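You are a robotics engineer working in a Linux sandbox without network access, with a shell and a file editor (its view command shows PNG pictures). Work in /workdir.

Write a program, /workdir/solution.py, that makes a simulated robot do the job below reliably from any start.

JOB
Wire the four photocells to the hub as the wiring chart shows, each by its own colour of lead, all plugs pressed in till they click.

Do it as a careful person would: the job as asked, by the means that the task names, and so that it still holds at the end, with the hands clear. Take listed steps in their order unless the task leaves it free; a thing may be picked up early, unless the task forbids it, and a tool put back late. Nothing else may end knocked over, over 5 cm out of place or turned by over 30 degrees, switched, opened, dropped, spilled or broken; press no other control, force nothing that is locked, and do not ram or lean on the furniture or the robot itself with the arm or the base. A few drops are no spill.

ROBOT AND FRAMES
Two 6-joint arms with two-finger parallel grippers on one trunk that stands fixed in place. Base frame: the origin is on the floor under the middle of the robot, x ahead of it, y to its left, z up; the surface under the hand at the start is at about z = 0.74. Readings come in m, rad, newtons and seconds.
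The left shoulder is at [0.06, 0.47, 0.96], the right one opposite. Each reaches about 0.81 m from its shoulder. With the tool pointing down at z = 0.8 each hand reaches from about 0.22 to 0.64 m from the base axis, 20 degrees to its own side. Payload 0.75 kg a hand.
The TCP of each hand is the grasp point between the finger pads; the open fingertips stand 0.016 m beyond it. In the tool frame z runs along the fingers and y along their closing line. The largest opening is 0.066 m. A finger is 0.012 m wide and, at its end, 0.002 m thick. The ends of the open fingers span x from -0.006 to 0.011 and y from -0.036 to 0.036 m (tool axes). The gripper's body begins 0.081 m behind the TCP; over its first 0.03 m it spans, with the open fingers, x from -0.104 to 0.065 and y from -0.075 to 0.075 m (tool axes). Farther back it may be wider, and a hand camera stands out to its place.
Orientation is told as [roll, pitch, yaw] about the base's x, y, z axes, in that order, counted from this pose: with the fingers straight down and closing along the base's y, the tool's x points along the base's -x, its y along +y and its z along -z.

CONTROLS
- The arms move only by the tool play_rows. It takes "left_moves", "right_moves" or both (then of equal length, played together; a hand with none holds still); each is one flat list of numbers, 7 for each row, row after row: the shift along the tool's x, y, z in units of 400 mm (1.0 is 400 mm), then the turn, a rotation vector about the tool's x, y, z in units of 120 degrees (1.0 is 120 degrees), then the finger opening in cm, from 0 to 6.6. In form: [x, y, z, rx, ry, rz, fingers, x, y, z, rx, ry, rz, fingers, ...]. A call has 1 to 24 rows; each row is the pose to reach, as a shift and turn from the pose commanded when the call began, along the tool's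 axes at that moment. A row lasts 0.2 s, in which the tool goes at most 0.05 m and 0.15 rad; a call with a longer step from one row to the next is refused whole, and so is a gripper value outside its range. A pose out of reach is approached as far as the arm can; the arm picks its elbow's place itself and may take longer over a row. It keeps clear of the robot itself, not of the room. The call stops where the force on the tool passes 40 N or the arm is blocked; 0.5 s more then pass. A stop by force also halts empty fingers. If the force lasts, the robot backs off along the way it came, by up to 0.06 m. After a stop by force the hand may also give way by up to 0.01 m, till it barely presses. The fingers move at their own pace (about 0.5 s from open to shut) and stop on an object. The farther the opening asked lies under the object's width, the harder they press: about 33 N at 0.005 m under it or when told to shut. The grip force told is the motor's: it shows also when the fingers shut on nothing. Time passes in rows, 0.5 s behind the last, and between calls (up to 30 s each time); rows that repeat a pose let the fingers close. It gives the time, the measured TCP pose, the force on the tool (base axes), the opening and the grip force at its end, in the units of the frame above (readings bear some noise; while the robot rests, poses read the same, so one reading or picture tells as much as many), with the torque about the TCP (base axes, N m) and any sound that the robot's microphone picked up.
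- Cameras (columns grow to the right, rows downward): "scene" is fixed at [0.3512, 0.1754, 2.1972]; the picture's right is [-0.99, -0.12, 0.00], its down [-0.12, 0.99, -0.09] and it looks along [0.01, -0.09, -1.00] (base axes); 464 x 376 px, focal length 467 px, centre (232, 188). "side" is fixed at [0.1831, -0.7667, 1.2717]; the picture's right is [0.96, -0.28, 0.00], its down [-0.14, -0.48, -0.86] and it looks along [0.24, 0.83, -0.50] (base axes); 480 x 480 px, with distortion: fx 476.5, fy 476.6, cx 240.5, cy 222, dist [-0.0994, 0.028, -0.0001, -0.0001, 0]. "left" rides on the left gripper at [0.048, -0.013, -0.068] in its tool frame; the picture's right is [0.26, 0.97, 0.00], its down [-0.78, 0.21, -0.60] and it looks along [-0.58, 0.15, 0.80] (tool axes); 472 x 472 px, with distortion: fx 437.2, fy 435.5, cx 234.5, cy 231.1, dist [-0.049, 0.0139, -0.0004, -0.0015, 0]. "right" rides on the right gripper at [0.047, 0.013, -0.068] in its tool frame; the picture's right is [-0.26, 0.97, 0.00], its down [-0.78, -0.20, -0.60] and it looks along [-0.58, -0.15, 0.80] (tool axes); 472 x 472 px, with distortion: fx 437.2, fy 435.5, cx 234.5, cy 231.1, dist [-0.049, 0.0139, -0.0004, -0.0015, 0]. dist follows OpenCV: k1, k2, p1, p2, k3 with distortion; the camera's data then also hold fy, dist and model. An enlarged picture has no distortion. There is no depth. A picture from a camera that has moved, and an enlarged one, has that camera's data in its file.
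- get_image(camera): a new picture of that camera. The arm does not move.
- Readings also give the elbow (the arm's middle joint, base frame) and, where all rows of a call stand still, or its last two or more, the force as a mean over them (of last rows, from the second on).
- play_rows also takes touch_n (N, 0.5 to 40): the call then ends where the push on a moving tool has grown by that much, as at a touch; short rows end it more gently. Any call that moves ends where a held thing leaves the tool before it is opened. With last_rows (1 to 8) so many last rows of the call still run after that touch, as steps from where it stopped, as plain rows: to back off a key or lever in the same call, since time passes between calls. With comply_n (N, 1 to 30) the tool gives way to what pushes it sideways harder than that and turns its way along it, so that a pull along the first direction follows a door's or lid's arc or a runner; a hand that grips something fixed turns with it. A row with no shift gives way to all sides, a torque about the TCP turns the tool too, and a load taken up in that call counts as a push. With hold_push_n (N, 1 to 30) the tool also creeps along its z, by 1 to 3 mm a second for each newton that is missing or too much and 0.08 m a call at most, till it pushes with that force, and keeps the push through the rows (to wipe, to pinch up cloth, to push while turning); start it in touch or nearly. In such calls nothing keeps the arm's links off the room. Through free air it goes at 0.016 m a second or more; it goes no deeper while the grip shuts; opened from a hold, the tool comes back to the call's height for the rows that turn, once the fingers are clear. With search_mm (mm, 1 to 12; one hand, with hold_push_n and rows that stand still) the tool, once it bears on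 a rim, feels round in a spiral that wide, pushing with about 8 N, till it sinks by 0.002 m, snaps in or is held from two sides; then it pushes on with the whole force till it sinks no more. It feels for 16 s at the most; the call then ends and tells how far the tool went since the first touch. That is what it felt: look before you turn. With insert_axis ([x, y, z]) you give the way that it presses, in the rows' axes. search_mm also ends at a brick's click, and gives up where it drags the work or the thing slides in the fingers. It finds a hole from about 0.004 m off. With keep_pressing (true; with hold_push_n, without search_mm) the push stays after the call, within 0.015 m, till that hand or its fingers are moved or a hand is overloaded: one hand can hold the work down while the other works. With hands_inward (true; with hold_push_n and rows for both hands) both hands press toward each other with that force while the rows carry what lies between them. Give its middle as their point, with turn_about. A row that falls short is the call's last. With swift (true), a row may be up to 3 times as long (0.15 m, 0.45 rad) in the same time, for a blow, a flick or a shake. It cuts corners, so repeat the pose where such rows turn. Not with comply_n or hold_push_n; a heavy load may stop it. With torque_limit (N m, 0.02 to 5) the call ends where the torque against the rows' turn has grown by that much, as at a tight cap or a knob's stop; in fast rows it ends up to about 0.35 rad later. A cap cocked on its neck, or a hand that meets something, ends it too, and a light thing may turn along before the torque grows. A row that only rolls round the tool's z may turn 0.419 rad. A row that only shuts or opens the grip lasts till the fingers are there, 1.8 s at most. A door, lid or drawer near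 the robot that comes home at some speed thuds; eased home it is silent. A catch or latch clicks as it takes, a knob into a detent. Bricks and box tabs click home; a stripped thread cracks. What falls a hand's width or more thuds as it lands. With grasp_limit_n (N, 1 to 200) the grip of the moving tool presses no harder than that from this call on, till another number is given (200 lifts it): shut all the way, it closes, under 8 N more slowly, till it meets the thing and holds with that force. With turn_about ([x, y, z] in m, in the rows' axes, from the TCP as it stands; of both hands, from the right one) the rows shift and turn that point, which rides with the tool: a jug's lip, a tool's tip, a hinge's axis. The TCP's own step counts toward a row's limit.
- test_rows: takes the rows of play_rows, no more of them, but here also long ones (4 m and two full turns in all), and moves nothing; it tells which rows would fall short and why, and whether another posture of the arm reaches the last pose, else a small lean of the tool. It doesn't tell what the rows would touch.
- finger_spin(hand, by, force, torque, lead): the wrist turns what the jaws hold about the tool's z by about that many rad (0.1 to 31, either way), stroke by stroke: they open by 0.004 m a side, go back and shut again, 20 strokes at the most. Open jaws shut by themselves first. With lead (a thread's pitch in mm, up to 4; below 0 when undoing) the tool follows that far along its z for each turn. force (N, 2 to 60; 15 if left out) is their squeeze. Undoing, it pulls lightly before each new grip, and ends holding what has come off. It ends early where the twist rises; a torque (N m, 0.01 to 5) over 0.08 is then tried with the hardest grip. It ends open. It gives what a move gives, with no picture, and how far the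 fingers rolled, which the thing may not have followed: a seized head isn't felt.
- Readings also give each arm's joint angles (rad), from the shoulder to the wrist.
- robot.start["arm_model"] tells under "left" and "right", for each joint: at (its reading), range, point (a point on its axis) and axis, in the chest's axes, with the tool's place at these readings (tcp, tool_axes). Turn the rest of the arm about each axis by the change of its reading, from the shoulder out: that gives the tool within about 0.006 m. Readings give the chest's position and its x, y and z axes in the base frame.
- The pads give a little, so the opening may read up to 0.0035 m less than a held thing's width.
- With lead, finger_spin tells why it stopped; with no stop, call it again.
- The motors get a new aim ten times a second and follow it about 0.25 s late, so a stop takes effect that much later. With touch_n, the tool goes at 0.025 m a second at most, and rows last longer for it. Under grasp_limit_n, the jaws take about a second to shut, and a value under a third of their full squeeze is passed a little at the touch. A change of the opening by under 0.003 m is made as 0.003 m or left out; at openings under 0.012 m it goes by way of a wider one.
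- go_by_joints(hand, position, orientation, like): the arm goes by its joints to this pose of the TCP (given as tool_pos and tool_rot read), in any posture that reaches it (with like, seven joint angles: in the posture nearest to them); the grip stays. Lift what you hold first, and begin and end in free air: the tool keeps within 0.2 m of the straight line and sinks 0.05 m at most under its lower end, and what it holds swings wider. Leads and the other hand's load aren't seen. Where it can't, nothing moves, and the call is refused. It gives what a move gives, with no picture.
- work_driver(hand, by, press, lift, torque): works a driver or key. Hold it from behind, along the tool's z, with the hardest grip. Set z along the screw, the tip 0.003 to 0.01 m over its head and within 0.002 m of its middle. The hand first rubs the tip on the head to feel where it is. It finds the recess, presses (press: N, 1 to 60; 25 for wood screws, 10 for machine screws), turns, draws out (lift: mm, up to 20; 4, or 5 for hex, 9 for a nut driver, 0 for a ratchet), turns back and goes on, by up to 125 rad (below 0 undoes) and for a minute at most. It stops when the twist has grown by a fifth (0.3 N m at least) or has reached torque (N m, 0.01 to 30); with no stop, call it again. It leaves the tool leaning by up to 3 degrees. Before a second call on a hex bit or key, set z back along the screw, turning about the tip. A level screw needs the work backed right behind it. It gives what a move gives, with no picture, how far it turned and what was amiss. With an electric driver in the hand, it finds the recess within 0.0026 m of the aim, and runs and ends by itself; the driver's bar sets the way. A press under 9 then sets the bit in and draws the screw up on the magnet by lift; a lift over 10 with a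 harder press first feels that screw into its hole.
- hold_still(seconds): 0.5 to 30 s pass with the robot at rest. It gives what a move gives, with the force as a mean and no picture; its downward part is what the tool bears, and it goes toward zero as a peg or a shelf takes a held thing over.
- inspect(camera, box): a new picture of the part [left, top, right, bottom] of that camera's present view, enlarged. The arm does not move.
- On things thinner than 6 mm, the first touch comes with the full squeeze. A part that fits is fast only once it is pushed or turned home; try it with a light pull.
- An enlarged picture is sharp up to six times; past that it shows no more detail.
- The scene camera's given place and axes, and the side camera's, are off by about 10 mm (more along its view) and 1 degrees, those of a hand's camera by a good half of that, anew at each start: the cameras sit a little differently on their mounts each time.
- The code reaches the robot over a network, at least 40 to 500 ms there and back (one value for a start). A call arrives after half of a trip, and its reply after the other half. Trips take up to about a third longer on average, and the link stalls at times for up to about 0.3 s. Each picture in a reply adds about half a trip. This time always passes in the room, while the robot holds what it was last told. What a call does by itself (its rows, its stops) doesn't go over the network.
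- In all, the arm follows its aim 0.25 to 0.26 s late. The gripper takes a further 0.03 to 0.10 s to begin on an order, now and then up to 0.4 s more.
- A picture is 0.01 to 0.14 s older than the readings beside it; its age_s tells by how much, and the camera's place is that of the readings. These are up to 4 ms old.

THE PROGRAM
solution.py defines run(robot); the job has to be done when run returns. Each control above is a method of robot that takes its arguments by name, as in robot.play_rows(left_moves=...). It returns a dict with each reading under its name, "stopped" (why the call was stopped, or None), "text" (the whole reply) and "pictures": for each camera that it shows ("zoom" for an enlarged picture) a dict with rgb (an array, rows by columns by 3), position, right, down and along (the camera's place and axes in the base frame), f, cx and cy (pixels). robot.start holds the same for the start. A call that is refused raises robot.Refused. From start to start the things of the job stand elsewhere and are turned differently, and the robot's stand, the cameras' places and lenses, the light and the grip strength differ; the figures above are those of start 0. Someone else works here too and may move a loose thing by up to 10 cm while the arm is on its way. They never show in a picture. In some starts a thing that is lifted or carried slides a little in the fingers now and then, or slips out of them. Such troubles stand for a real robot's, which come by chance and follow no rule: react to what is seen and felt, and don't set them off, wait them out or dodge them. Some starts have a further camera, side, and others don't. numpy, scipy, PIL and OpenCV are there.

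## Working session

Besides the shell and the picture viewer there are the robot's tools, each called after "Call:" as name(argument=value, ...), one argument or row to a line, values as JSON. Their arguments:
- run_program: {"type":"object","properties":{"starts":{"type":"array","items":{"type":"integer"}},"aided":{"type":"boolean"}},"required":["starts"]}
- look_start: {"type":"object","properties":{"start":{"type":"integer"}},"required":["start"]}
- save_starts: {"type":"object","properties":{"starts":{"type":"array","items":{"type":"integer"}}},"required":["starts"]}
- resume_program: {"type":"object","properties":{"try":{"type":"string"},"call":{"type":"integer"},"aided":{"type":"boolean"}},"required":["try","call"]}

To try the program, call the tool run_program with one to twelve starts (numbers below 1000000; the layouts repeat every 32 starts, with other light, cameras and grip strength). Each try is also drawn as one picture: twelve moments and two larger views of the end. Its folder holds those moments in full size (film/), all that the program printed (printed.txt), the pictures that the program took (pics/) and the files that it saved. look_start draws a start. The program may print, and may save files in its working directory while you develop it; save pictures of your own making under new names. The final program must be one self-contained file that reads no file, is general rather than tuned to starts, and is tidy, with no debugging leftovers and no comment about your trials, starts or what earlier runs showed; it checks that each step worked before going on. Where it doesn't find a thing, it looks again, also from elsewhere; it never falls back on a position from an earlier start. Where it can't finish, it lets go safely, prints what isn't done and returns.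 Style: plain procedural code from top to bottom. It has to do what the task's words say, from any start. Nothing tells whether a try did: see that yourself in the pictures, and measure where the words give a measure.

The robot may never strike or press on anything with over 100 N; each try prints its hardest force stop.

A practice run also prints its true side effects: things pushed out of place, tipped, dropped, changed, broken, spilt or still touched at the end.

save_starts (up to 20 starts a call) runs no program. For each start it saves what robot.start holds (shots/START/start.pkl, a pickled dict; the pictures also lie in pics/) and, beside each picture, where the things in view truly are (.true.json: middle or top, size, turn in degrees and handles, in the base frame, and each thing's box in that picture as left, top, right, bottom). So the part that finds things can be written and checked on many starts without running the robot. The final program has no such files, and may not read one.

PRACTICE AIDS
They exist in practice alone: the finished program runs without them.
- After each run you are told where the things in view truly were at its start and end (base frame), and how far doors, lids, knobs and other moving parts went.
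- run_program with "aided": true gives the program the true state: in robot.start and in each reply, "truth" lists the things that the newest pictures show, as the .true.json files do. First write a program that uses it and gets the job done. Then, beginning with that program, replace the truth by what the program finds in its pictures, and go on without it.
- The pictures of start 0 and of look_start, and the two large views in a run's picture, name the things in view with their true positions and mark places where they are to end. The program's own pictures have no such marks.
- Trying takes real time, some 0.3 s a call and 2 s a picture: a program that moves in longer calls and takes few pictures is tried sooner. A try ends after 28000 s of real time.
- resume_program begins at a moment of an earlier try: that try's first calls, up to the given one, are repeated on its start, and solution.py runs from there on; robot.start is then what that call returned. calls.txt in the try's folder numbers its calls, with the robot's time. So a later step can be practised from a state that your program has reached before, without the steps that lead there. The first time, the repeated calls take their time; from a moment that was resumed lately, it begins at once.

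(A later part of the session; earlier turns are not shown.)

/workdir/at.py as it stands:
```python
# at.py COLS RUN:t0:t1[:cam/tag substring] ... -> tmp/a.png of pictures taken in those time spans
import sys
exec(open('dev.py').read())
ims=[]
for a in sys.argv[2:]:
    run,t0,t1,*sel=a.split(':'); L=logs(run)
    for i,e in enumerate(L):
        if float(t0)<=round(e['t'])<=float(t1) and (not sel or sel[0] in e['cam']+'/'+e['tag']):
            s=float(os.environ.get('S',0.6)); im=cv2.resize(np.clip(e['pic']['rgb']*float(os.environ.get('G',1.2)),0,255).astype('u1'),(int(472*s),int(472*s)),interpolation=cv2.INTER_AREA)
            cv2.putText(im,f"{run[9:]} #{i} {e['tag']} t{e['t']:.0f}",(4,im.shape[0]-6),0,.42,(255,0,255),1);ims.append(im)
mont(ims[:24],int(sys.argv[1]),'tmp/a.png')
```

View /workdir/tmp/a.png

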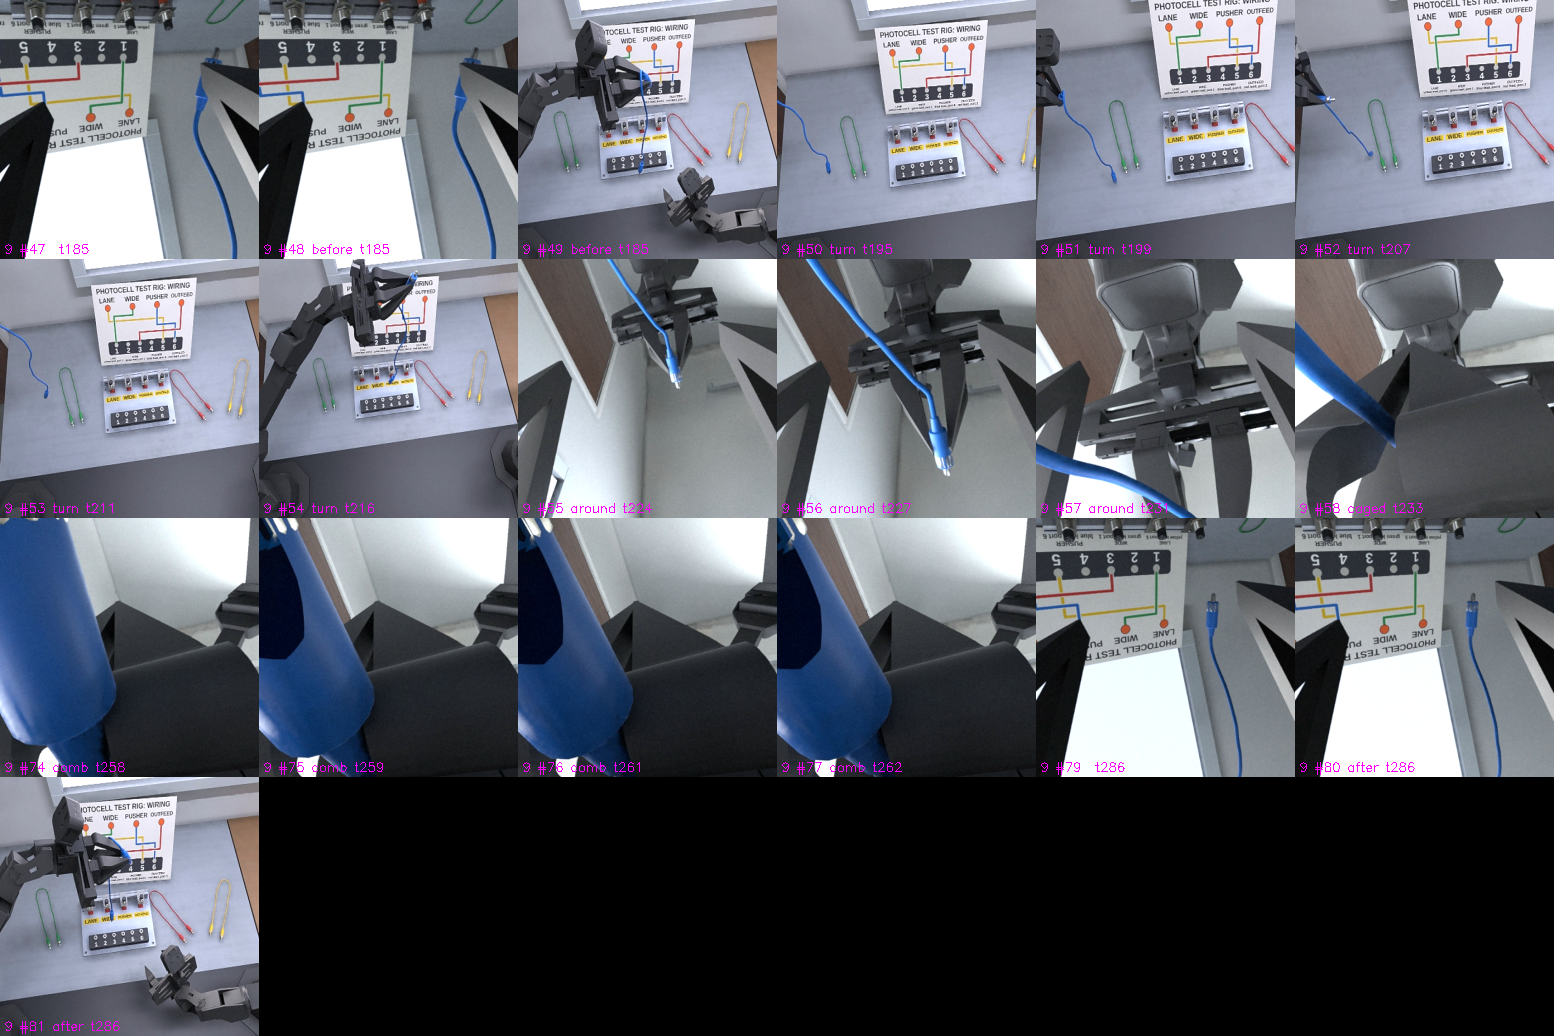

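```bash
cd /workdir && PYTHONPATH=$PYTHONPATH:. S=0.7 python at.py 4 040_start0:395:440 && cat src/55_plugs.py && cat dev.py
```

```text
# ---------------------------------------------------------------- seeing plugs

# A plug's frame: in the middle of its body, z toward the pin.
PLUG_RADIUS, PLUG_FACE, PLUG_TIP = 0.00628, 0.015, 0.025
LYING_Z, CORD_Z = TABLE_Z + PLUG_RADIUS, TABLE_Z + 0.0025
NECK = 0.065  # how far behind a plug's middle its cord is held
WORKTOP = ([0.15, -0.75, 0], [0.75, 0.75, 1])

# Spots (along, across) that show the lead's colour, and spots around the plug that don't.
ON_PLUG = np.r_[grid([-0.012, -0.007, -0.002, 0.003], [-0.0045, 0, 0.0045]), grid([-0.017, -0.021, -0.025], [0])]
OFF_PLUG = np.r_[grid([-0.011, -0.003, 0.005, 0.013], [-0.0085, 0.0085]), grid([-0.02, -0.024], [-0.006, 0.006]),
                 grid([0.0205], [-0.003, 0, 0.003]), grid([0.026], [0])]
RIBBED = grid([0.008, 0.012], [-0.004, -0.002, 0, 0.002, 0.004])
ON_CORD = grid(np.arange(-0.01, 0.0101, 0.002), [0])
ACROSS_CORD = grid(np.linspace(-0.022, 0.022, 5), np.linspace(-0.012, 0.012, 49))
BESIDE_PLUG = grid(np.arange(-0.016, 0.0081, 0.003), np.outer([1, -1], [0.0105, 0.013, 0.0155]).ravel())
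BESIDE_CORD = grid(np.arange(-0.009, 0.0091, 0.003), np.outer([1, -1], [0.006, 0.009, 0.012, 0.015]).ravel())
FAINT = 0.14  # a thin cord shows less colour than a plug


def plug_outline(eye, colour):
    """Edges of a plug's body and boot, as seen from eye (in the plug's frame)."""
    parts, facing = [], np.arctan2(eye[1], eye[0])
    for r0, z0, r1, z1, count in ((PLUG_RADIUS, -0.013, PLUG_RADIUS, 0.0037, 8), (0.003, -0.024, 0.0036, -0.019, 3)):
        for s in (1, -1):
            out = about_z(facing + s * np.arccos(min(1, r0 / np.hypot(*eye[:2]))))[:, 0]
            parts.append(segment(*[r0 * out + z0 * UP, r1 * out + z1 * UP][::s], count, colour))
    for z, radius, s in ((PLUG_FACE, 0.00606, 1), (-0.0145, 0.0059, -1)):
        beyond = s * (eye[2] - z) > 0
        angles = facing + np.pi * beyond + np.radians([-64, -55, -46, 46, 55, 64])
        parts.append(arc(z * UP, radius, angles, colour, s if beyond else -s))
    parts.append(arc(0.00475 * UP, PLUG_RADIUS, facing + np.radians(np.linspace(-55, 55, 10)), colour, -1))
    return joined(parts)


def colour_share(view, colour, strong=0.3):
    """From 0 to 1, how surely each pixel has the colour."""
    return np.clip(channel(view, colour) / (strong * (channel(view, "top") + 25)) - 0.25, 0, 1)


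def values_at(view, image, centres, axes, spots, unseen):
    """An image's values at spots (along, across) around each of some centres with their axes."""
    across = unit(np.cross(axes, centres - view["pose"][:3, 3]))
    pixels = project(view, centres[:, None] + spots[:, :1] * axes[:, None] + spots[:, 1:] * across[:, None])
    return np.where(in_view(view, pixels, 0), nearest(image, pixels), unseen)


def likeliest_plug(view, colour, centres, axes):
    """Of all these centres with all these axes, the pose that looks most like a plug, and its score (to 1)."""
    share = colour_share(view, colour)
    centres, axes = np.repeat(centres, len(axes), 0), np.tile(axes, (len(centres), 1))
    on, off, ribbed = [values_at(view, share, centres, axes, spots, unseen).mean(1)
                       for spots, unseen in ((ON_PLUG, 0.3), (OFF_PLUG, 0.1), (RIBBED, 0.3))]
    score = on - off - 0.5 * np.maximum(0, 0.3 - ribbed)
    best = np.argmax(score)
    return frame_along(axes[best], centres[best]), score[best]


def fit_plug(view, colour, T, shift=0.01, tilt=0.3):
    """A plug's exact pose in a near view, and the fit's share."""
    return fit_outline(view, lambda P: plug_outline(apply(inverse(P), view["pose"][:3, 3]), colour), T,
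                       [shift] * 3 + [tilt, tilt, 0.001], (9, 6, 4, 3, 3))


def level_directions(count):
    angles = np.arange(count) * 2 * np.pi / count
    return np.column_stack([np.cos(angles), np.sin(angles), 0 * angles])


def thick_spots(view, colour, distance):
    """Pixels in the middle of coloured patches that are thicker than a cord."""
    depth = cv2.distanceTransform(colour_mask(view, colour).astype(np.uint8), cv2.DIST_L2, 5)
    patches, count = ndimage.label(depth > 0.0036 * view["f"] / distance)
    return [np.array(spot[::-1]) for spot in ndimage.center_of_mass(depth, patches, range(1, count + 1))]


def lying_plugs(view, colour):
    """Poses of the plugs of one colour that lie in a view, as if on the table."""
    eye, span, found = view["pose"][:3, 3], np.arange(-0.012, 0.0121, 0.0015), []
    distance = np.linalg.norm(on_level(view, view["centre"], LYING_Z) - eye)
    places = [on_level(view, spot, LYING_Z) for spot in thick_spots(view, colour, distance)]
    fits = [likeliest_plug(view, colour, place + grid(span, span, [0]), level_directions(36))
            for place in places if np.linalg.norm(place - eye) < 2 * distance]
    for T, score in sorted(fits, key=lambda fit: -fit[1]):
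        if score > 0.62 and all(np.linalg.norm(T[:3, 3] - better[:3, 3]) > 0.025 for better in found):
            found.append(T)
    return found


def hanging_plug(view, colour, guess, reach):
    """The pose of the plug that hangs within reach of a guessed pose, or None."""
    eye, span, best = view["pose"][:3, 3], np.arange(-0.006, 0.0061, 0.002), (None, 0.45)
    distance = np.linalg.norm(guess[:3, 3] - eye)
    for spot in thick_spots(view, colour, distance + reach):
        ray = rays(view, spot)
        places = eye + np.linspace(max(0.05, distance - reach), distance + reach, 15)[:, None] * ray
        places = places[np.linalg.norm(places - guess[:3, 3], axis=1) < reach + 0.006]
        if len(places):
            centres = (places[:, None] + grid(span, 2 * span, [0]) @ view["pose"][:3, :3].T).reshape(-1, 3)
            axes = np.array([turn(lean * ray) @ -UP for lean in np.arange(-2, 2.01, 0.2)])
            best = max(best, likeliest_plug(view, colour, centres, axes), key=lambda found: found[1])
    if best[0] is None:
        return None
    centre, axis = best[0][:3, 3], best[0][:3, 2]
    across = unit(np.cross(axis, centre - eye))
    starts = [frame_along(turn(tilt * across) @ axis, eye + farther * (centre + ahead * axis - eye))
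              for tilt in (0, -0.3, 0.3, -0.6, 0.6) for farther in (1, 0.91, 1.09) for ahead in (0, 0.004)]
    T, share = max((fit_plug(view, colour, start) for start in [guess, *starts]),
                   key=lambda fit: fit[1] - 0.1 * angle_between(fit[0][:3, 2], guess[:3, 2]))
    log("hanging", T[:3, 3], T[:3, 2], best[1], share)  #D
    return T if share > 0.55 and T[2, 2] < 0.5 else None


def uncrowded(view, colour, places, axes, spots):
    """For places on a lead, whether the spots beside them are free of all leads."""
    any_lead = np.max([colour_share(view, name, FAINT if name != colour else 0.2) for name in COLOURS], axis=0)
    return values_at(view, any_lead, places, axes, spots, 0).max(1) < 0.5


def lying_cords(view, colour):
    """Frames (z along the cord) of places where a single strand of one colour lies with nothing beside it."""
    share = colour_share(view, colour, FAINT)
    depth = cv2.GaussianBlur(cv2.distanceTransform((share > 0.6).astype(np.uint8), cv2.DIST_L2, 5), (0, 0), 1)
    ridge = np.argwhere((depth > 0.4) & (depth >= ndimage.maximum_filter(depth, 3) - 0.15))[:, ::-1]
    places = on_level(view, ridge, CORD_Z)
    places = places[np.unique(np.round(places / 0.004), axis=0, return_index=True)[1]]
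    places = places[np.all((places > WORKTOP[0]) & (places < WORKTOP[1]), axis=1)]
    if not len(places):
        return []
    directions = level_directions(48)[:24]
    on = np.array([values_at(view, share, places, np.tile(d, (len(places), 1)), ON_CORD, 0).mean(1)
                   for d in directions])
    doubled = np.exp(2j * np.arange(24) * np.pi / 24) @ on ** 4
    axes = np.column_stack([np.cos(np.angle(doubled) / 2), np.sin(np.angle(doubled) / 2), np.zeros(len(places))])
    breadth = 0.0005 * values_at(view, share, places, axes, ACROSS_CORD, 0).reshape(-1, 5, 49).sum(2).max(1)
    blur = 2.2 * np.linalg.norm(places - view["pose"][:3, 3], axis=1) / view["f"]
    good = (on.max(0) > 0.6) & (breadth < 0.007 + blur) & uncrowded(view, colour, places, axes, BESIDE_CORD)
    return [frame_along(axis, place) for axis, place in zip(axes[good], places[good])]


def neck_of(view, colour, plug, cords):
    """Of these places on a cord, the one that lies a neck's length behind a plug (z toward it), or None."""
    share, boot = colour_share(view, colour, FAINT), apply(plug, -0.026 * UP)
    for T in sorted(cords, key=lambda T: np.linalg.norm(T[:3, 3] - apply(plug, -NECK * UP))):
        if np.linalg.norm(T[:3, 3] - apply(plug, -NECK * UP)) < 0.018:
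            between = values_at(view, share, np.linspace(boot, T[:3, 3], 12), np.tile(plug[:3, 2], (12, 1)),
                                grid([0], [-0.002, 0, 0.002]), 0)
            if between.max(1).min() > 0.3:
                return frame_along(np.sign(T[:3, 2] @ plug[:3, 2]) * T[:3, 2], T[:3, 3])
    return None


def close_outline(eye, colour, with_pin):
    """Edges of a plug that show beside the fingers that hold it, as seen from eye (in the plug's frame)."""
    parts, facing, tint = [], np.arctan2(eye[1], eye[0]), colour + " tint"
    sides = [(0.0066, 0.0065, 0.0066, 0.0125, 5, "any"), (0.0062, -0.0135, 0.0062, -0.009, 3, tint),
             (0.0029, -0.024, 0.00362, -0.018, 5, tint)]
    ends = [(PLUG_FACE, 0.0058, 1, np.linspace(-55, 55, 12), tint),
            (-0.01475, 0.0059, -1, [-66, -58, -50, 50, 58, 66], tint)]
    if with_pin:
        sides.append((0.0028, 0.0175, 0.0028, 0.022, 6, "any"))
        ends.append((0.0247, 0.0012, 1, [-30, 0, 30], "any"))
    for r0, z0, r1, z1, count, name in sides:
        for s in (1, -1):
            out = about_z(facing + s * np.arccos(min(1, r0 / np.hypot(*eye[:2]))))[:, 0]
            parts.append(segment(*[r0 * out + z0 * UP, r1 * out + z1 * UP][::s], count, name))
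    for z, radius, s, angles, name in ends:
        beyond = s * (eye[2] - z) > 0
        parts.append(arc(z * UP, radius, facing + np.pi * beyond + np.radians(angles), name, s if beyond else -s))
    parts.append(arc(0.00452 * UP, 0.0066, facing + np.radians(np.linspace(-55, 55, 14)), tint, -1))
    return joined(parts)


def fit_held_plug(view, colour, guess, free):
    """The pose of a plug that lies between the fingers near a guess, and the fit's share.

    A plug that isn't free has its pin in a socket, and has at most slid along itself.
    """
    def outline_at(T):
        return close_outline(apply(inverse(T), view["pose"][:3, 3]), colour, free)

    found = []
    steps = grid(np.arange(-0.014, 0.0141, 0.0005), np.arange(-3, 4) * 0.003 if free else [0], [-0.0008, 0, 0.0008])
    for tilt in np.radians(np.arange(-32, 33, 8) if free else [-8, 0, 8]):
        T = pose(about_y(tilt) @ guess[:3, :3], guess[:3, 3])
        outline = outline_at(T)
        shifts = steps @ np.array([T[:3, 2], np.cross([0, 1, 0], T[:3, 2]), [0, 1, 0]])
        found.append(best_shift(view, [part[outline[2] != "any"] for part in outline], T, shifts, 5, 60))
    slack = [0.004 if free else 0.0003] * 2 + [0.004, 0.1, 0.1, 0.001]
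    fits = [fit_outline(view, outline_at, T, slack, reaches) for T, _ in sorted(found, key=lambda f: -f[1])[:3]
            for reaches in ((8, 6, 5, 4), (5, 4, 4))]
    return max(fits, key=lambda fit: fit[1])


def held_plug(hand, colour, free=True):
    """Look at the plug between the fingers. Returns its pose in the tool frame."""
    guess = known.held[hand]
    middle = np.clip(project(dict(known.lens[hand], pose=known.mount[hand]), apply(guess, 0.003 * UP)), 155, 316)
    TAG[0] = "held " + colour  #D
    view = as_view(take(hand, [*(middle - 155), *(middle + 155)]), known.balance[hand])
    TAG[0] = ""  #D
    view["pose"] = known.mount[hand]
    T, share = fit_held_plug(view, colour, guess, free)
    log("held", 1e3 * T[:3, 3], T[:3, 2], "tip moved", 1e3 * (apply(T, PLUG_TIP * UP) - apply(guess, PLUG_TIP * UP)), share)  #D
    if share < 0.45:
        known.grip[hand] = "cord"
        raise Trouble(f"the {colour} plug does not show between the fingers")
    known.held[hand] = T
    return T
import glob,pickle,json,time
for f in sorted(glob.glob('/workdir/src/*.py')): exec(compile(open(f).read(),f,'exec'))
from mont import mont
np.set_printoptions(precision=4,suppress=True,linewidth=220)
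def rtool(h,r): return pose(Rotation.from_euler('xyz',r[h+'_tool_rot']).as_matrix()@FINGERS_DOWN,r[h+'_tool_pos'])
def draw(view,T,outline,im=None,k=1,col=(255,0,255)):
    if im is None: im=cv2.resize(np.clip(view['rgb'],0,255).astype('u1'),None,fx=k,fy=k,interpolation=cv2.INTER_CUBIC)
    px,n=edge_pixels(view,T,outline[0],outline[1])
    for p,d in zip((px+.5)*k-.5,n):
        if np.abs(p).max()<5000:
            cv2.line(im,tuple(np.round(p*16).astype(int)),tuple(np.round((p+3*d)*16).astype(int)),(0,255,255),1,cv2.LINE_AA,4)
            cv2.circle(im,tuple(np.round(p*16).astype(int)),14,col,-1,cv2.LINE_AA,4)
    return im
def logs(run):
    L=pickle.load(open(f'/workdir/runs/{run}/log.pkl','rb'))
    for e in L:
        if e['pic']['rgb'].ndim<3: e['pic']['rgb']=cv2.imdecode(e['pic']['rgb'],1)
    return L
def state(run): vars(known).update(pickle.load(open(f'/workdir/runs/{run}/state.pkl','rb')))
def log(*a): print(*a)
TAG=['']
import os
if os.path.exists('/workdir/tmp/a.png'): os.remove('/workdir/tmp/a.png')
```

View /workdir/tmp/a.png

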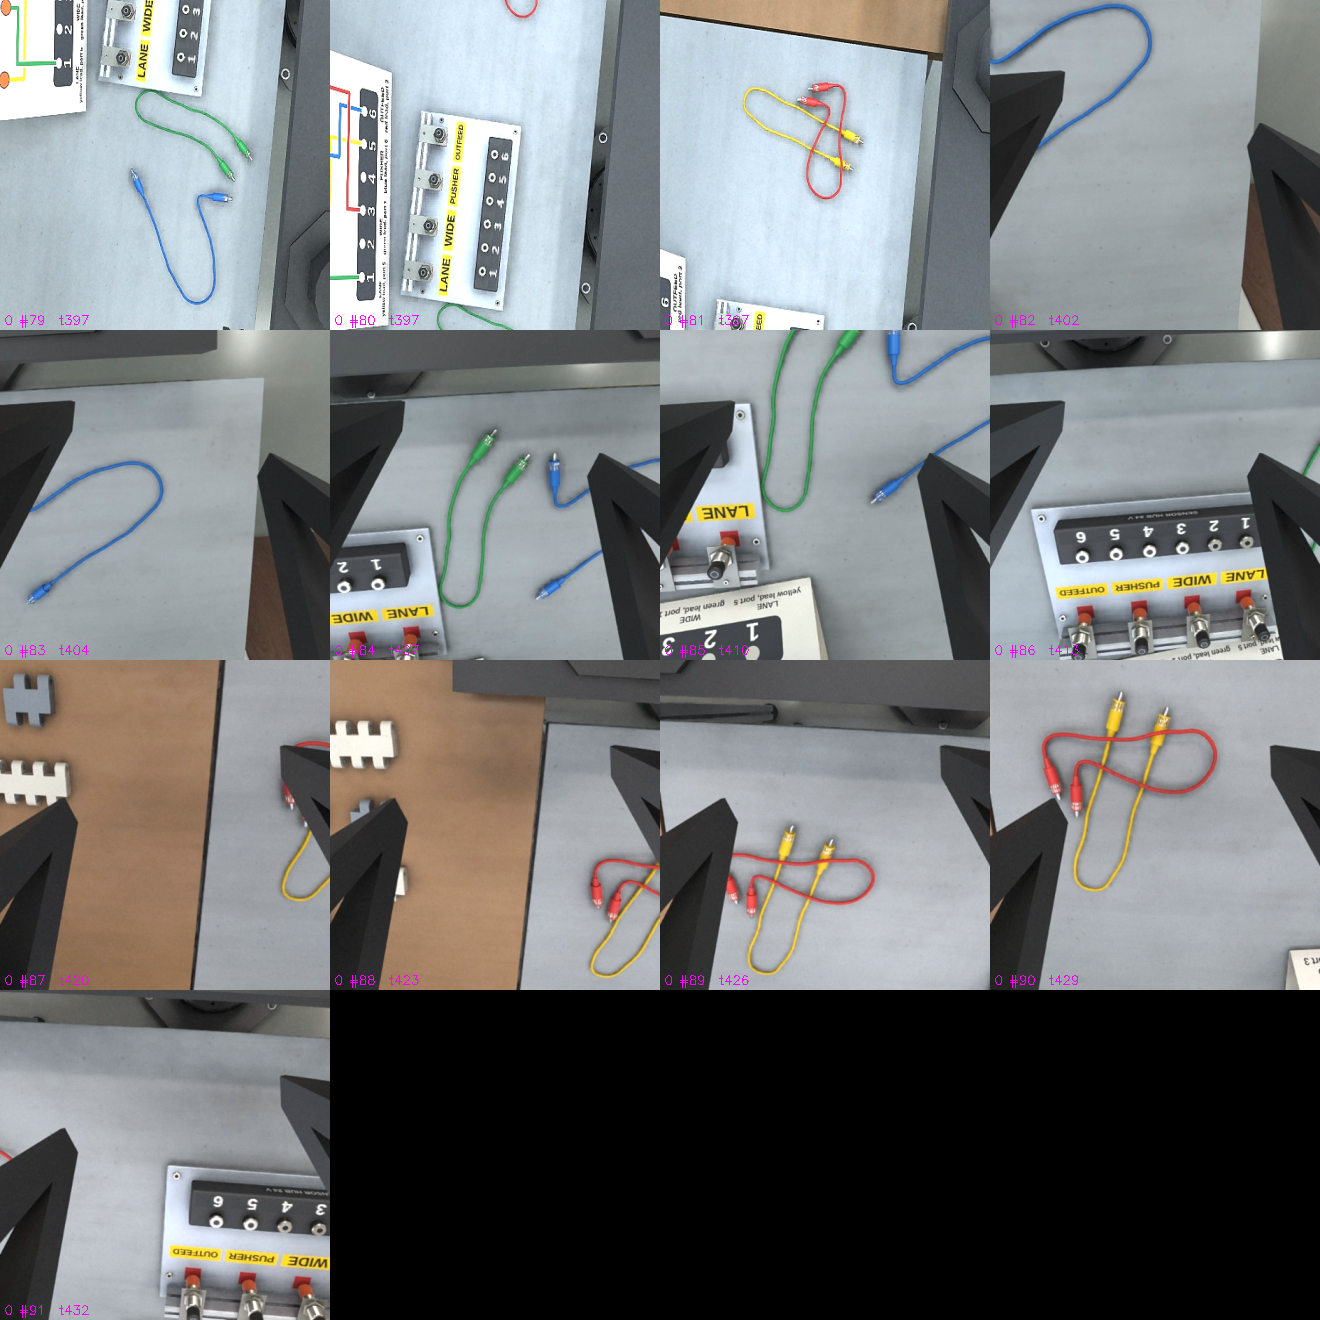

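```bash
cd /workdir && cat src/65_room.py src/60_survey.py
```

```text
# ---------------------------------------------------------------- room for the hand

def box_points(low, high, spacing=0.012):
    return grid(*[np.linspace(a, b, int((b - a) / spacing) + 2) for a, b in zip(low, high)])


# The gripper without its fingers, in the tool frame: rail, motor and wrist, bracket.
GRIPPER = np.r_[box_points([-0.026, -0.075, -0.111], [0.026, 0.075, -0.081]),
                box_points([-0.03, -0.035, -0.22], [0.03, 0.035, -0.111], 0.025),
                box_points([-0.1045, -0.021, -0.115], [-0.03, 0.021, -0.0957], 0.015)]
BRACKET = np.array([-0.1045, 0, -0.0957])
CAMERA_BODY = box_points([-0.012, -0.012, -0.022], [0.012, 0.012, 0])

# Hub, photocells with their rail, and plate, as boxes in the rig's frame.
RIG_BOXES = [([-0.034, -0.125, 0], [0.015, 0.125, 0.027]), ([-0.008, -0.103, 0], [0.008, 0.103, 0.038]),
             ([0.098, -0.15, 0], [0.158, 0.15, 0.05]), ([-0.048, -0.154, -0.008], [0.16, 0.154, 0])] + [
    ([x - 0.009, y - 0.009, 0], [x + 0.009, y + 0.009, z]) for x, y, z in CELLS]
PLATFORM = ([-0.5, -0.7, 0.77], [0.187, 0.7, 0.832])


def hand_points(hand, opening):
    """Points all over a hand, in the tool frame."""
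    fingers = [[x, s * (opening / 2 + 0.002 + 0.446 * min(back, 0.05) * out), 0.016 - back]
               for back in np.arange(0, 0.09, 0.01) for s in (1, -1) for out in (0, 1)
               for x in (-0.002 - 0.351 * back, 0.008 + 0.2 * back)]
    return np.r_[GRIPPER, apply(known.mount[hand], CAMERA_BODY), fingers]


def box_distance(points, low, high):
    beyond = np.maximum(low - points, points - high)
    return np.min(np.linalg.norm(np.maximum(beyond, 0), axis=-1) + np.minimum(beyond.max(-1), 0))


def clearance_from_rig(points, plugged=()):
    boxes = RIG_BOXES + [(SOCKETS[name] - [0.006, 0.006, 0], SOCKETS[name] + [0.006, 0.006, 0.048]) for name in plugged]
    on_rig = apply(inverse(known.rig), points)
    return min(box_distance(on_rig, *box) for box in boxes)


def clearance(points, plugged=()):
    """The least distance of points from the rig, the plugs in it, the chart and the robot's platform."""
    gaps = [clearance_from_rig(points, plugged), box_distance(points, *PLATFORM)]
    if known.chart is not None:
        gaps.append(box_distance(apply(inverse(known.chart), points), *CHART_BOX))
    return min(gaps)


def over_rig(hand):
    """Whether a hand's fingers are over the rig or close beside it."""
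    return clearance_from_rig(tool(hand)[None, :3, 3] * [1, 1, 0] + PLATE_Z * UP) < 0.08


def hands_gap(poses):
    """The least distance between the two hands at these poses."""
    left, right = [apply(poses[hand], hand_points(hand, known.opening[hand])) for hand in SIDE]
    return KDTree(left).query(right)[0].min()


def ease(hand, T, opening, plugged=()):
    """How well a pose suits the arm and the room: below 0 it won't do, 1 is ample."""
    margin = -strain(hand, T) / 0.35
    if margin < 0:
        return margin
    return min(margin, 1, (clearance(apply(T, hand_points(hand, opening)), plugged) - 0.003) / 0.012)


# ---------------------------------------------------------------- poses for taking and plugging

FINGERTIPS = np.array([[-0.002, 0, 0.016], [0.008, 0, 0.016]])
HANDOVER = np.array([0.32, 0, 0.975])
PRESSES = (4, 8, 11, 14, 17, 20, 22, 24, 26)  # newtons; under more, a plug slides in the fingers

# A lead is held by a plug, by its neck (the cord just behind a plug) or anywhere on its cord.
# For each: how far behind the place's middle, how far past it the fingertips reach, and the fingers' lean.
GRIPS = {"plug": (0.004, 0.008, np.radians(38.5)), "neck": (0, 0.012, np.radians(15)), "cord": (0, 0.012, np.radians(15))}
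# The leans that may be used on the table, the best first.
LEANS = {"plug": np.radians([34, 28]), "neck": np.radians([15, 0, 30]), "cord": np.radians([15, 0, 30])}


def grasp_pose(place, axis, R, depth):
    """The tool pose with axes R in which the fingertips reach that deep past a place on a plug or cord."""
    inward = unit(R[:, 2] - (R[:, 2] @ axis) * axis)
    corner = max(FINGERTIPS @ R.T, key=lambda c: c @ inward)
    return pose(R, place + depth * inward - corner)


def lying_grasp(place, grip, lean):
    """The tool pose for a plug or cord on the table, with the camera on the side to which its z points."""
    axis = place[:3, 2]
    R = aim(np.arctan2(-axis[1], -axis[0]), np.pi / 2 + lean)
    return grasp_pose(place[:3, 3] - GRIPS[grip][0] * axis, axis, R, place[2, 3] - TABLE_Z)


def neck_over(plug):
    """Where the cord runs upright over a hanging plug; a kink, from which a plug hangs askew, is to lie below."""
    askew = np.clip((angle_between(plug[:3, 2], -UP) - 0.2) / 0.4, 0, 1)
    return frame_along(-UP, plug[:3, 3] + (NECK + 0.03 * askew) * UP - 0.02 * plug[:3, 2] * [1, 1, 0])


def hanging_grasp(place, heading, grip):
    """The tool pose for a plug or a neck whose z points more or less down."""
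    behind, depth, lean = GRIPS[grip]
    axis = place[:3, 2]
    R = swing(-UP, axis) @ aim(heading, lean)
    R = R @ about_y(min(0, np.radians(56) + np.arcsin(R[2, 2])))
    if -np.arcsin(R[2, 2]) > np.radians(41):  # the bracket would meet the cord: let it pass beside it
        forward, left, _ = about_z(np.arctan2(R[1, 2], R[0, 2])).T
        aside = R @ BRACKET @ left
        R = turn(-np.copysign(max(0, 0.038 - abs(aside)), aside) / 0.14 * forward) @ R
    return grasp_pose(place[:3, 3] - behind * axis, axis, R, depth)


USUAL_HOLD = inverse(hanging_grasp(frame_along(-UP), 0, "plug")) @ frame_along(-UP)


def upright_pose(held, tip, heading):
    """The tool pose in which the held plug points down with its tip at a place."""
    R = aim(heading, np.pi / 2 - np.arctan2(held[0, 2], held[2, 2]))
    R = swing(R @ held[:3, 2], -UP) @ R
    return pose(R, tip - R @ apply(held, PLUG_TIP * UP))


def best_heading(hand, rate, inward=0.6):
    """The heading that rates best, with a liking for one turned that far inward, and its rating."""
    rated = [(heading, rate(heading)) for heading in np.radians(np.arange(-110, 111, 5))]
    return max(rated, key=lambda r: r[1] - 0.2 * abs(r[0] + inward * SIDE[hand]))


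def room_to_press(hand, held, home, opening, plugged):
    """How well a pose suits pressing the held plug home (as ease tells).

    To press, the arm is asked well past that pose, and it won't be asked into the robot's own platform.
    """
    q = joints_for(hand, home) - known.offsets[hand]
    asked = tool_at(hand, q + PRESSES[-1] * per_newton(hand, q, apply(held, PLUG_TIP * UP)))
    return min(ease(hand, home, opening, plugged),
               0.5 + box_distance(apply(asked, hand_points(hand, opening)), *PLATFORM) / 0.025)


def plug_in_heading(hand, socket, held, plugged):
    """The best heading for pressing a held plug into a socket, with the camera clear of cords, and its rating."""
    def rate(heading):
        home = upright_pose(held, socket_place(socket) - 0.01 * UP, heading)
        camera = apply(home, line_of_sight[0])
        return min(room_to_press(hand, held, home, 0.024, plugged), -strain(hand, shifted(home, 0.1 * UP)) / 0.25,
                   clearance(apply(home, line_of_sight), plugged) / 0.012,
                   (joints_for(hand, home)[2] - 0.8) / 0.6,  # a stretched arm presses askew
                   *[0.3 + 7 * np.hypot(*(camera - socket_place(name))[:2]) for name in plugged])

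    line_of_sight = np.linspace(known.mount[hand][:3, 3], apply(held, -0.01 * UP), 12)[:-3]
    return best_heading(hand, rate)


def carrying_pose(hand, place):
    """The tool pose in which a hand holds a lead out at a place for the other hand."""
    def at(heading):
        return pose(aim(heading, GRIPS["neck"][2]), place)

    bearing = abs(np.arctan2(*(place - shoulder(hand))[1::-1]))
    return at(best_heading(hand, lambda h: min(1, -strain(hand, at(h)) / 0.35), max(1.2, bearing + 0.35))[0])


def escort_pose(hand, plugging, lean):
    """The pose for the hand that holds one end while the other hand, at a pose, holds the other end's plug.

    It keeps ahead of that hand, lean off the vertical, so that the cord can't catch behind the gripper.
    """
    plug, heading = apply(plugging, known.held[other(hand)][:3, 3]), np.arctan2(*plugging[1::-1, 2])
    poses = {aside: carrying_pose(hand, plug + 0.28 * about_z(heading + aside * SIDE[hand]) @ about_y(lean) @ UP)
             for aside in np.radians([0, 20, 40, 60, 80])}
    wish = np.clip(np.radians(60) + heading * -SIDE[hand], 0.3, 1.0)
    return poses[max(poses, key=lambda aside: min(0.6, ease(hand, poses[aside], 0)) - 0.3 * abs(aside - wish))]


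# ---------------------------------------------------------------- getting to know the bench

OPEN, EMPTY = 0.066, 0.0003  # the widest opening, and the most that fingers read when shut on nothing


def park_pose(hand):
    return pose(aim(0, np.pi / 2), [0.27, 0.57 * SIDE[hand], 1.0])


def begin(robot):
    known.robot, known.last = robot, robot.start
    known.opening = {hand: OPEN for hand in SIDE}
    known.offsets = {hand: np.zeros(6) for hand in SIDE}
    known.wound = {hand: np.zeros(6) for hand in SIDE}
    known.balance = {name: grey_balance(picture["rgb"]) for name, picture in robot.start["pictures"].items()}
    known.finger_mount, known.sightings, known.calibration = {}, [], np.zeros(28)
    known.lens = {name: as_view(picture) for name, picture in robot.start["pictures"].items()}
    known.scene_error, known.chart, known.seated, known.sounds = pose(), None, {}, Counter()
    known.grip, known.held = {hand: None for hand in SIDE}, {}
    known.tried, known.failures = {colour: [] for colour in COLOURS}, Counter()


def find_mounts():
    """Park the hands, and find each hand's camera from how it sees the open fingers on the way."""
    views = {hand: [as_view(known.robot.start["pictures"][hand])] for hand in SIDE}
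    nominal = {hand: inverse(read_tool(hand)) @ views[hand][0]["pose"] for hand in SIDE}
    for shift in ([0.1, 0, 0], [0.05, 0, -0.08], [0, 0, 0]):
        glide({hand: shifted(park_pose(hand), shift) for hand in SIDE})
        for hand in SIDE:
            views[hand].append(as_view(take(hand)))
    for hand in SIDE:
        known.finger_mount[hand], share = fit_mount(views[hand], nominal[hand], width(hand))
        if share < 0.5:
            raise Trouble(f"the {hand} camera does not show its fingers")
    known.mount = dict(known.finger_mount)


def find_rig():
    """Find roughly where the rig stands, with the scene camera or else with a hand's."""
    middle = np.array([0.37, 0, PLATE_Z])
    for camera in ("scene", *SIDE):
        if camera == "scene":
            view = scene_view(middle + [0.05, 0, 0], 0.75)
        else:
            move(camera, pose(aim(-0.3 * SIDE[camera], 1.75), [0.26, 0.1 * SIDE[camera], 1.1]))
            view = hand_view(camera)
            move(camera, park_pose(camera))
        rig, share = rig_from_above(view, pose(p=middle), 0.25)
        log("rig", camera, rig[:3, 3], share)  #D
        if share > 0.3:
            known.rig = known.rig_guess = pose(about_z(turn_of(rig[:3, :3])[2]), [*rig[:2, 3], PLATE_Z])
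            return
    raise Trouble("the rig is not in view")


def align_scene():
    """Correct the scene camera's pose by where it shows the rig."""
    view = scene_view(apply(known.rig, [0.05, 0, 0]), 0.45)
    rig, _ = rig_from_above(view, known.rig, 0.07)
    rig, share = fit_outline(view, rig_outline_for(view), rig, [0.01, 0.01, 0.02, 0.01, 0.01, 0.05], (3, 2, 2))
    log("scene", rig[:3, 3] - known.rig[:3, 3], share)  #D
    if share > 0.4:
        known.scene_error = known.rig @ inverse(rig)
        known.scene["pose"] = known.scene_error @ known.scene["pose"]


def sight_rig(hand, wide=False):
    """Look at the rig with a hand's camera and improve the calibration. Tells whether it was seen."""
    view = hand_view(hand)
    T, share = rig_from_near(view, known.rig, wide)
    if share < 0.5:
        return False
    note_sighting(hand, view, T)
    calibrate()
    return True


def survey_rig(hand):
    """Look at the rig from several postures, which shows the errors of the arm's readings."""
    seen = 0
    for heading, dip, back, up in ((0.3, 1.57, 0.15, 0.22), (0.9, 1.57, 0.08, 0.19), (1.2, 0.9, 0.2, 0.15),
                                   (0.8, 1.1, 0.16, 0.15), (0.2, 0.9, 0.15, 0.14), (0.1, 1.2, 0.1, 0.2)):
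        heading *= -SIDE[hand]
        T = pose(aim(heading, dip), apply(known.rig, [0.05, 0, up]) - about_z(heading) @ [back, 0, 0])
        glide({hand: T})
        rest()
        seen += sight_rig(hand, wide=seen < 2)
    glide({hand: park_pose(hand)})
    if seen < 3:
        raise Trouble(f"the {hand} camera does not find the rig")


def survey():
    find_mounts()
    picture = take("scene")
    known.balance["scene"] = grey_balance(picture["rgb"])
    known.scene = as_view(picture, known.balance["scene"])
    find_rig()
    for hand in SIDE:
        survey_rig(hand)
    align_scene()


def read_chart():
    """Look at the chart till its whole wiring is read. Returns, for each colour, its photocell and port."""
    colours = {}
    for hand, sideways in [(hand, y) for y in (0, 0.12, -0.12, 0.24, -0.24) for hand in SIDE]:
        middle = apply(known.rig, [0.3, 0, 0]) if known.chart is None else apply(known.chart, [0.15, 0, 0])
        place = apply(known.rig, [-0.1, 0, 0.15]) + [0, 0.3 * (middle[1] - known.rig[1, 3]), 0]
        heading = np.arctan2(middle[1] + sideways - place[1], middle[0] - place[0])
        T = pose(aim(heading - 0.15 * SIDE[hand], 0.95), place)
        if ease(hand, T, OPEN) < 0:
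            continue
        move(hand, T)
        view = hand_view(hand)
        chart, share = find_chart(view)
        move(hand, park_pose(hand))
        if share > 0.6:
            known.chart = chart
            colours.update(drawn_colours(view, chart))
        if wiring_from(colours):
            return wiring_from(colours)
    raise Trouble("the chart can't be read")
```

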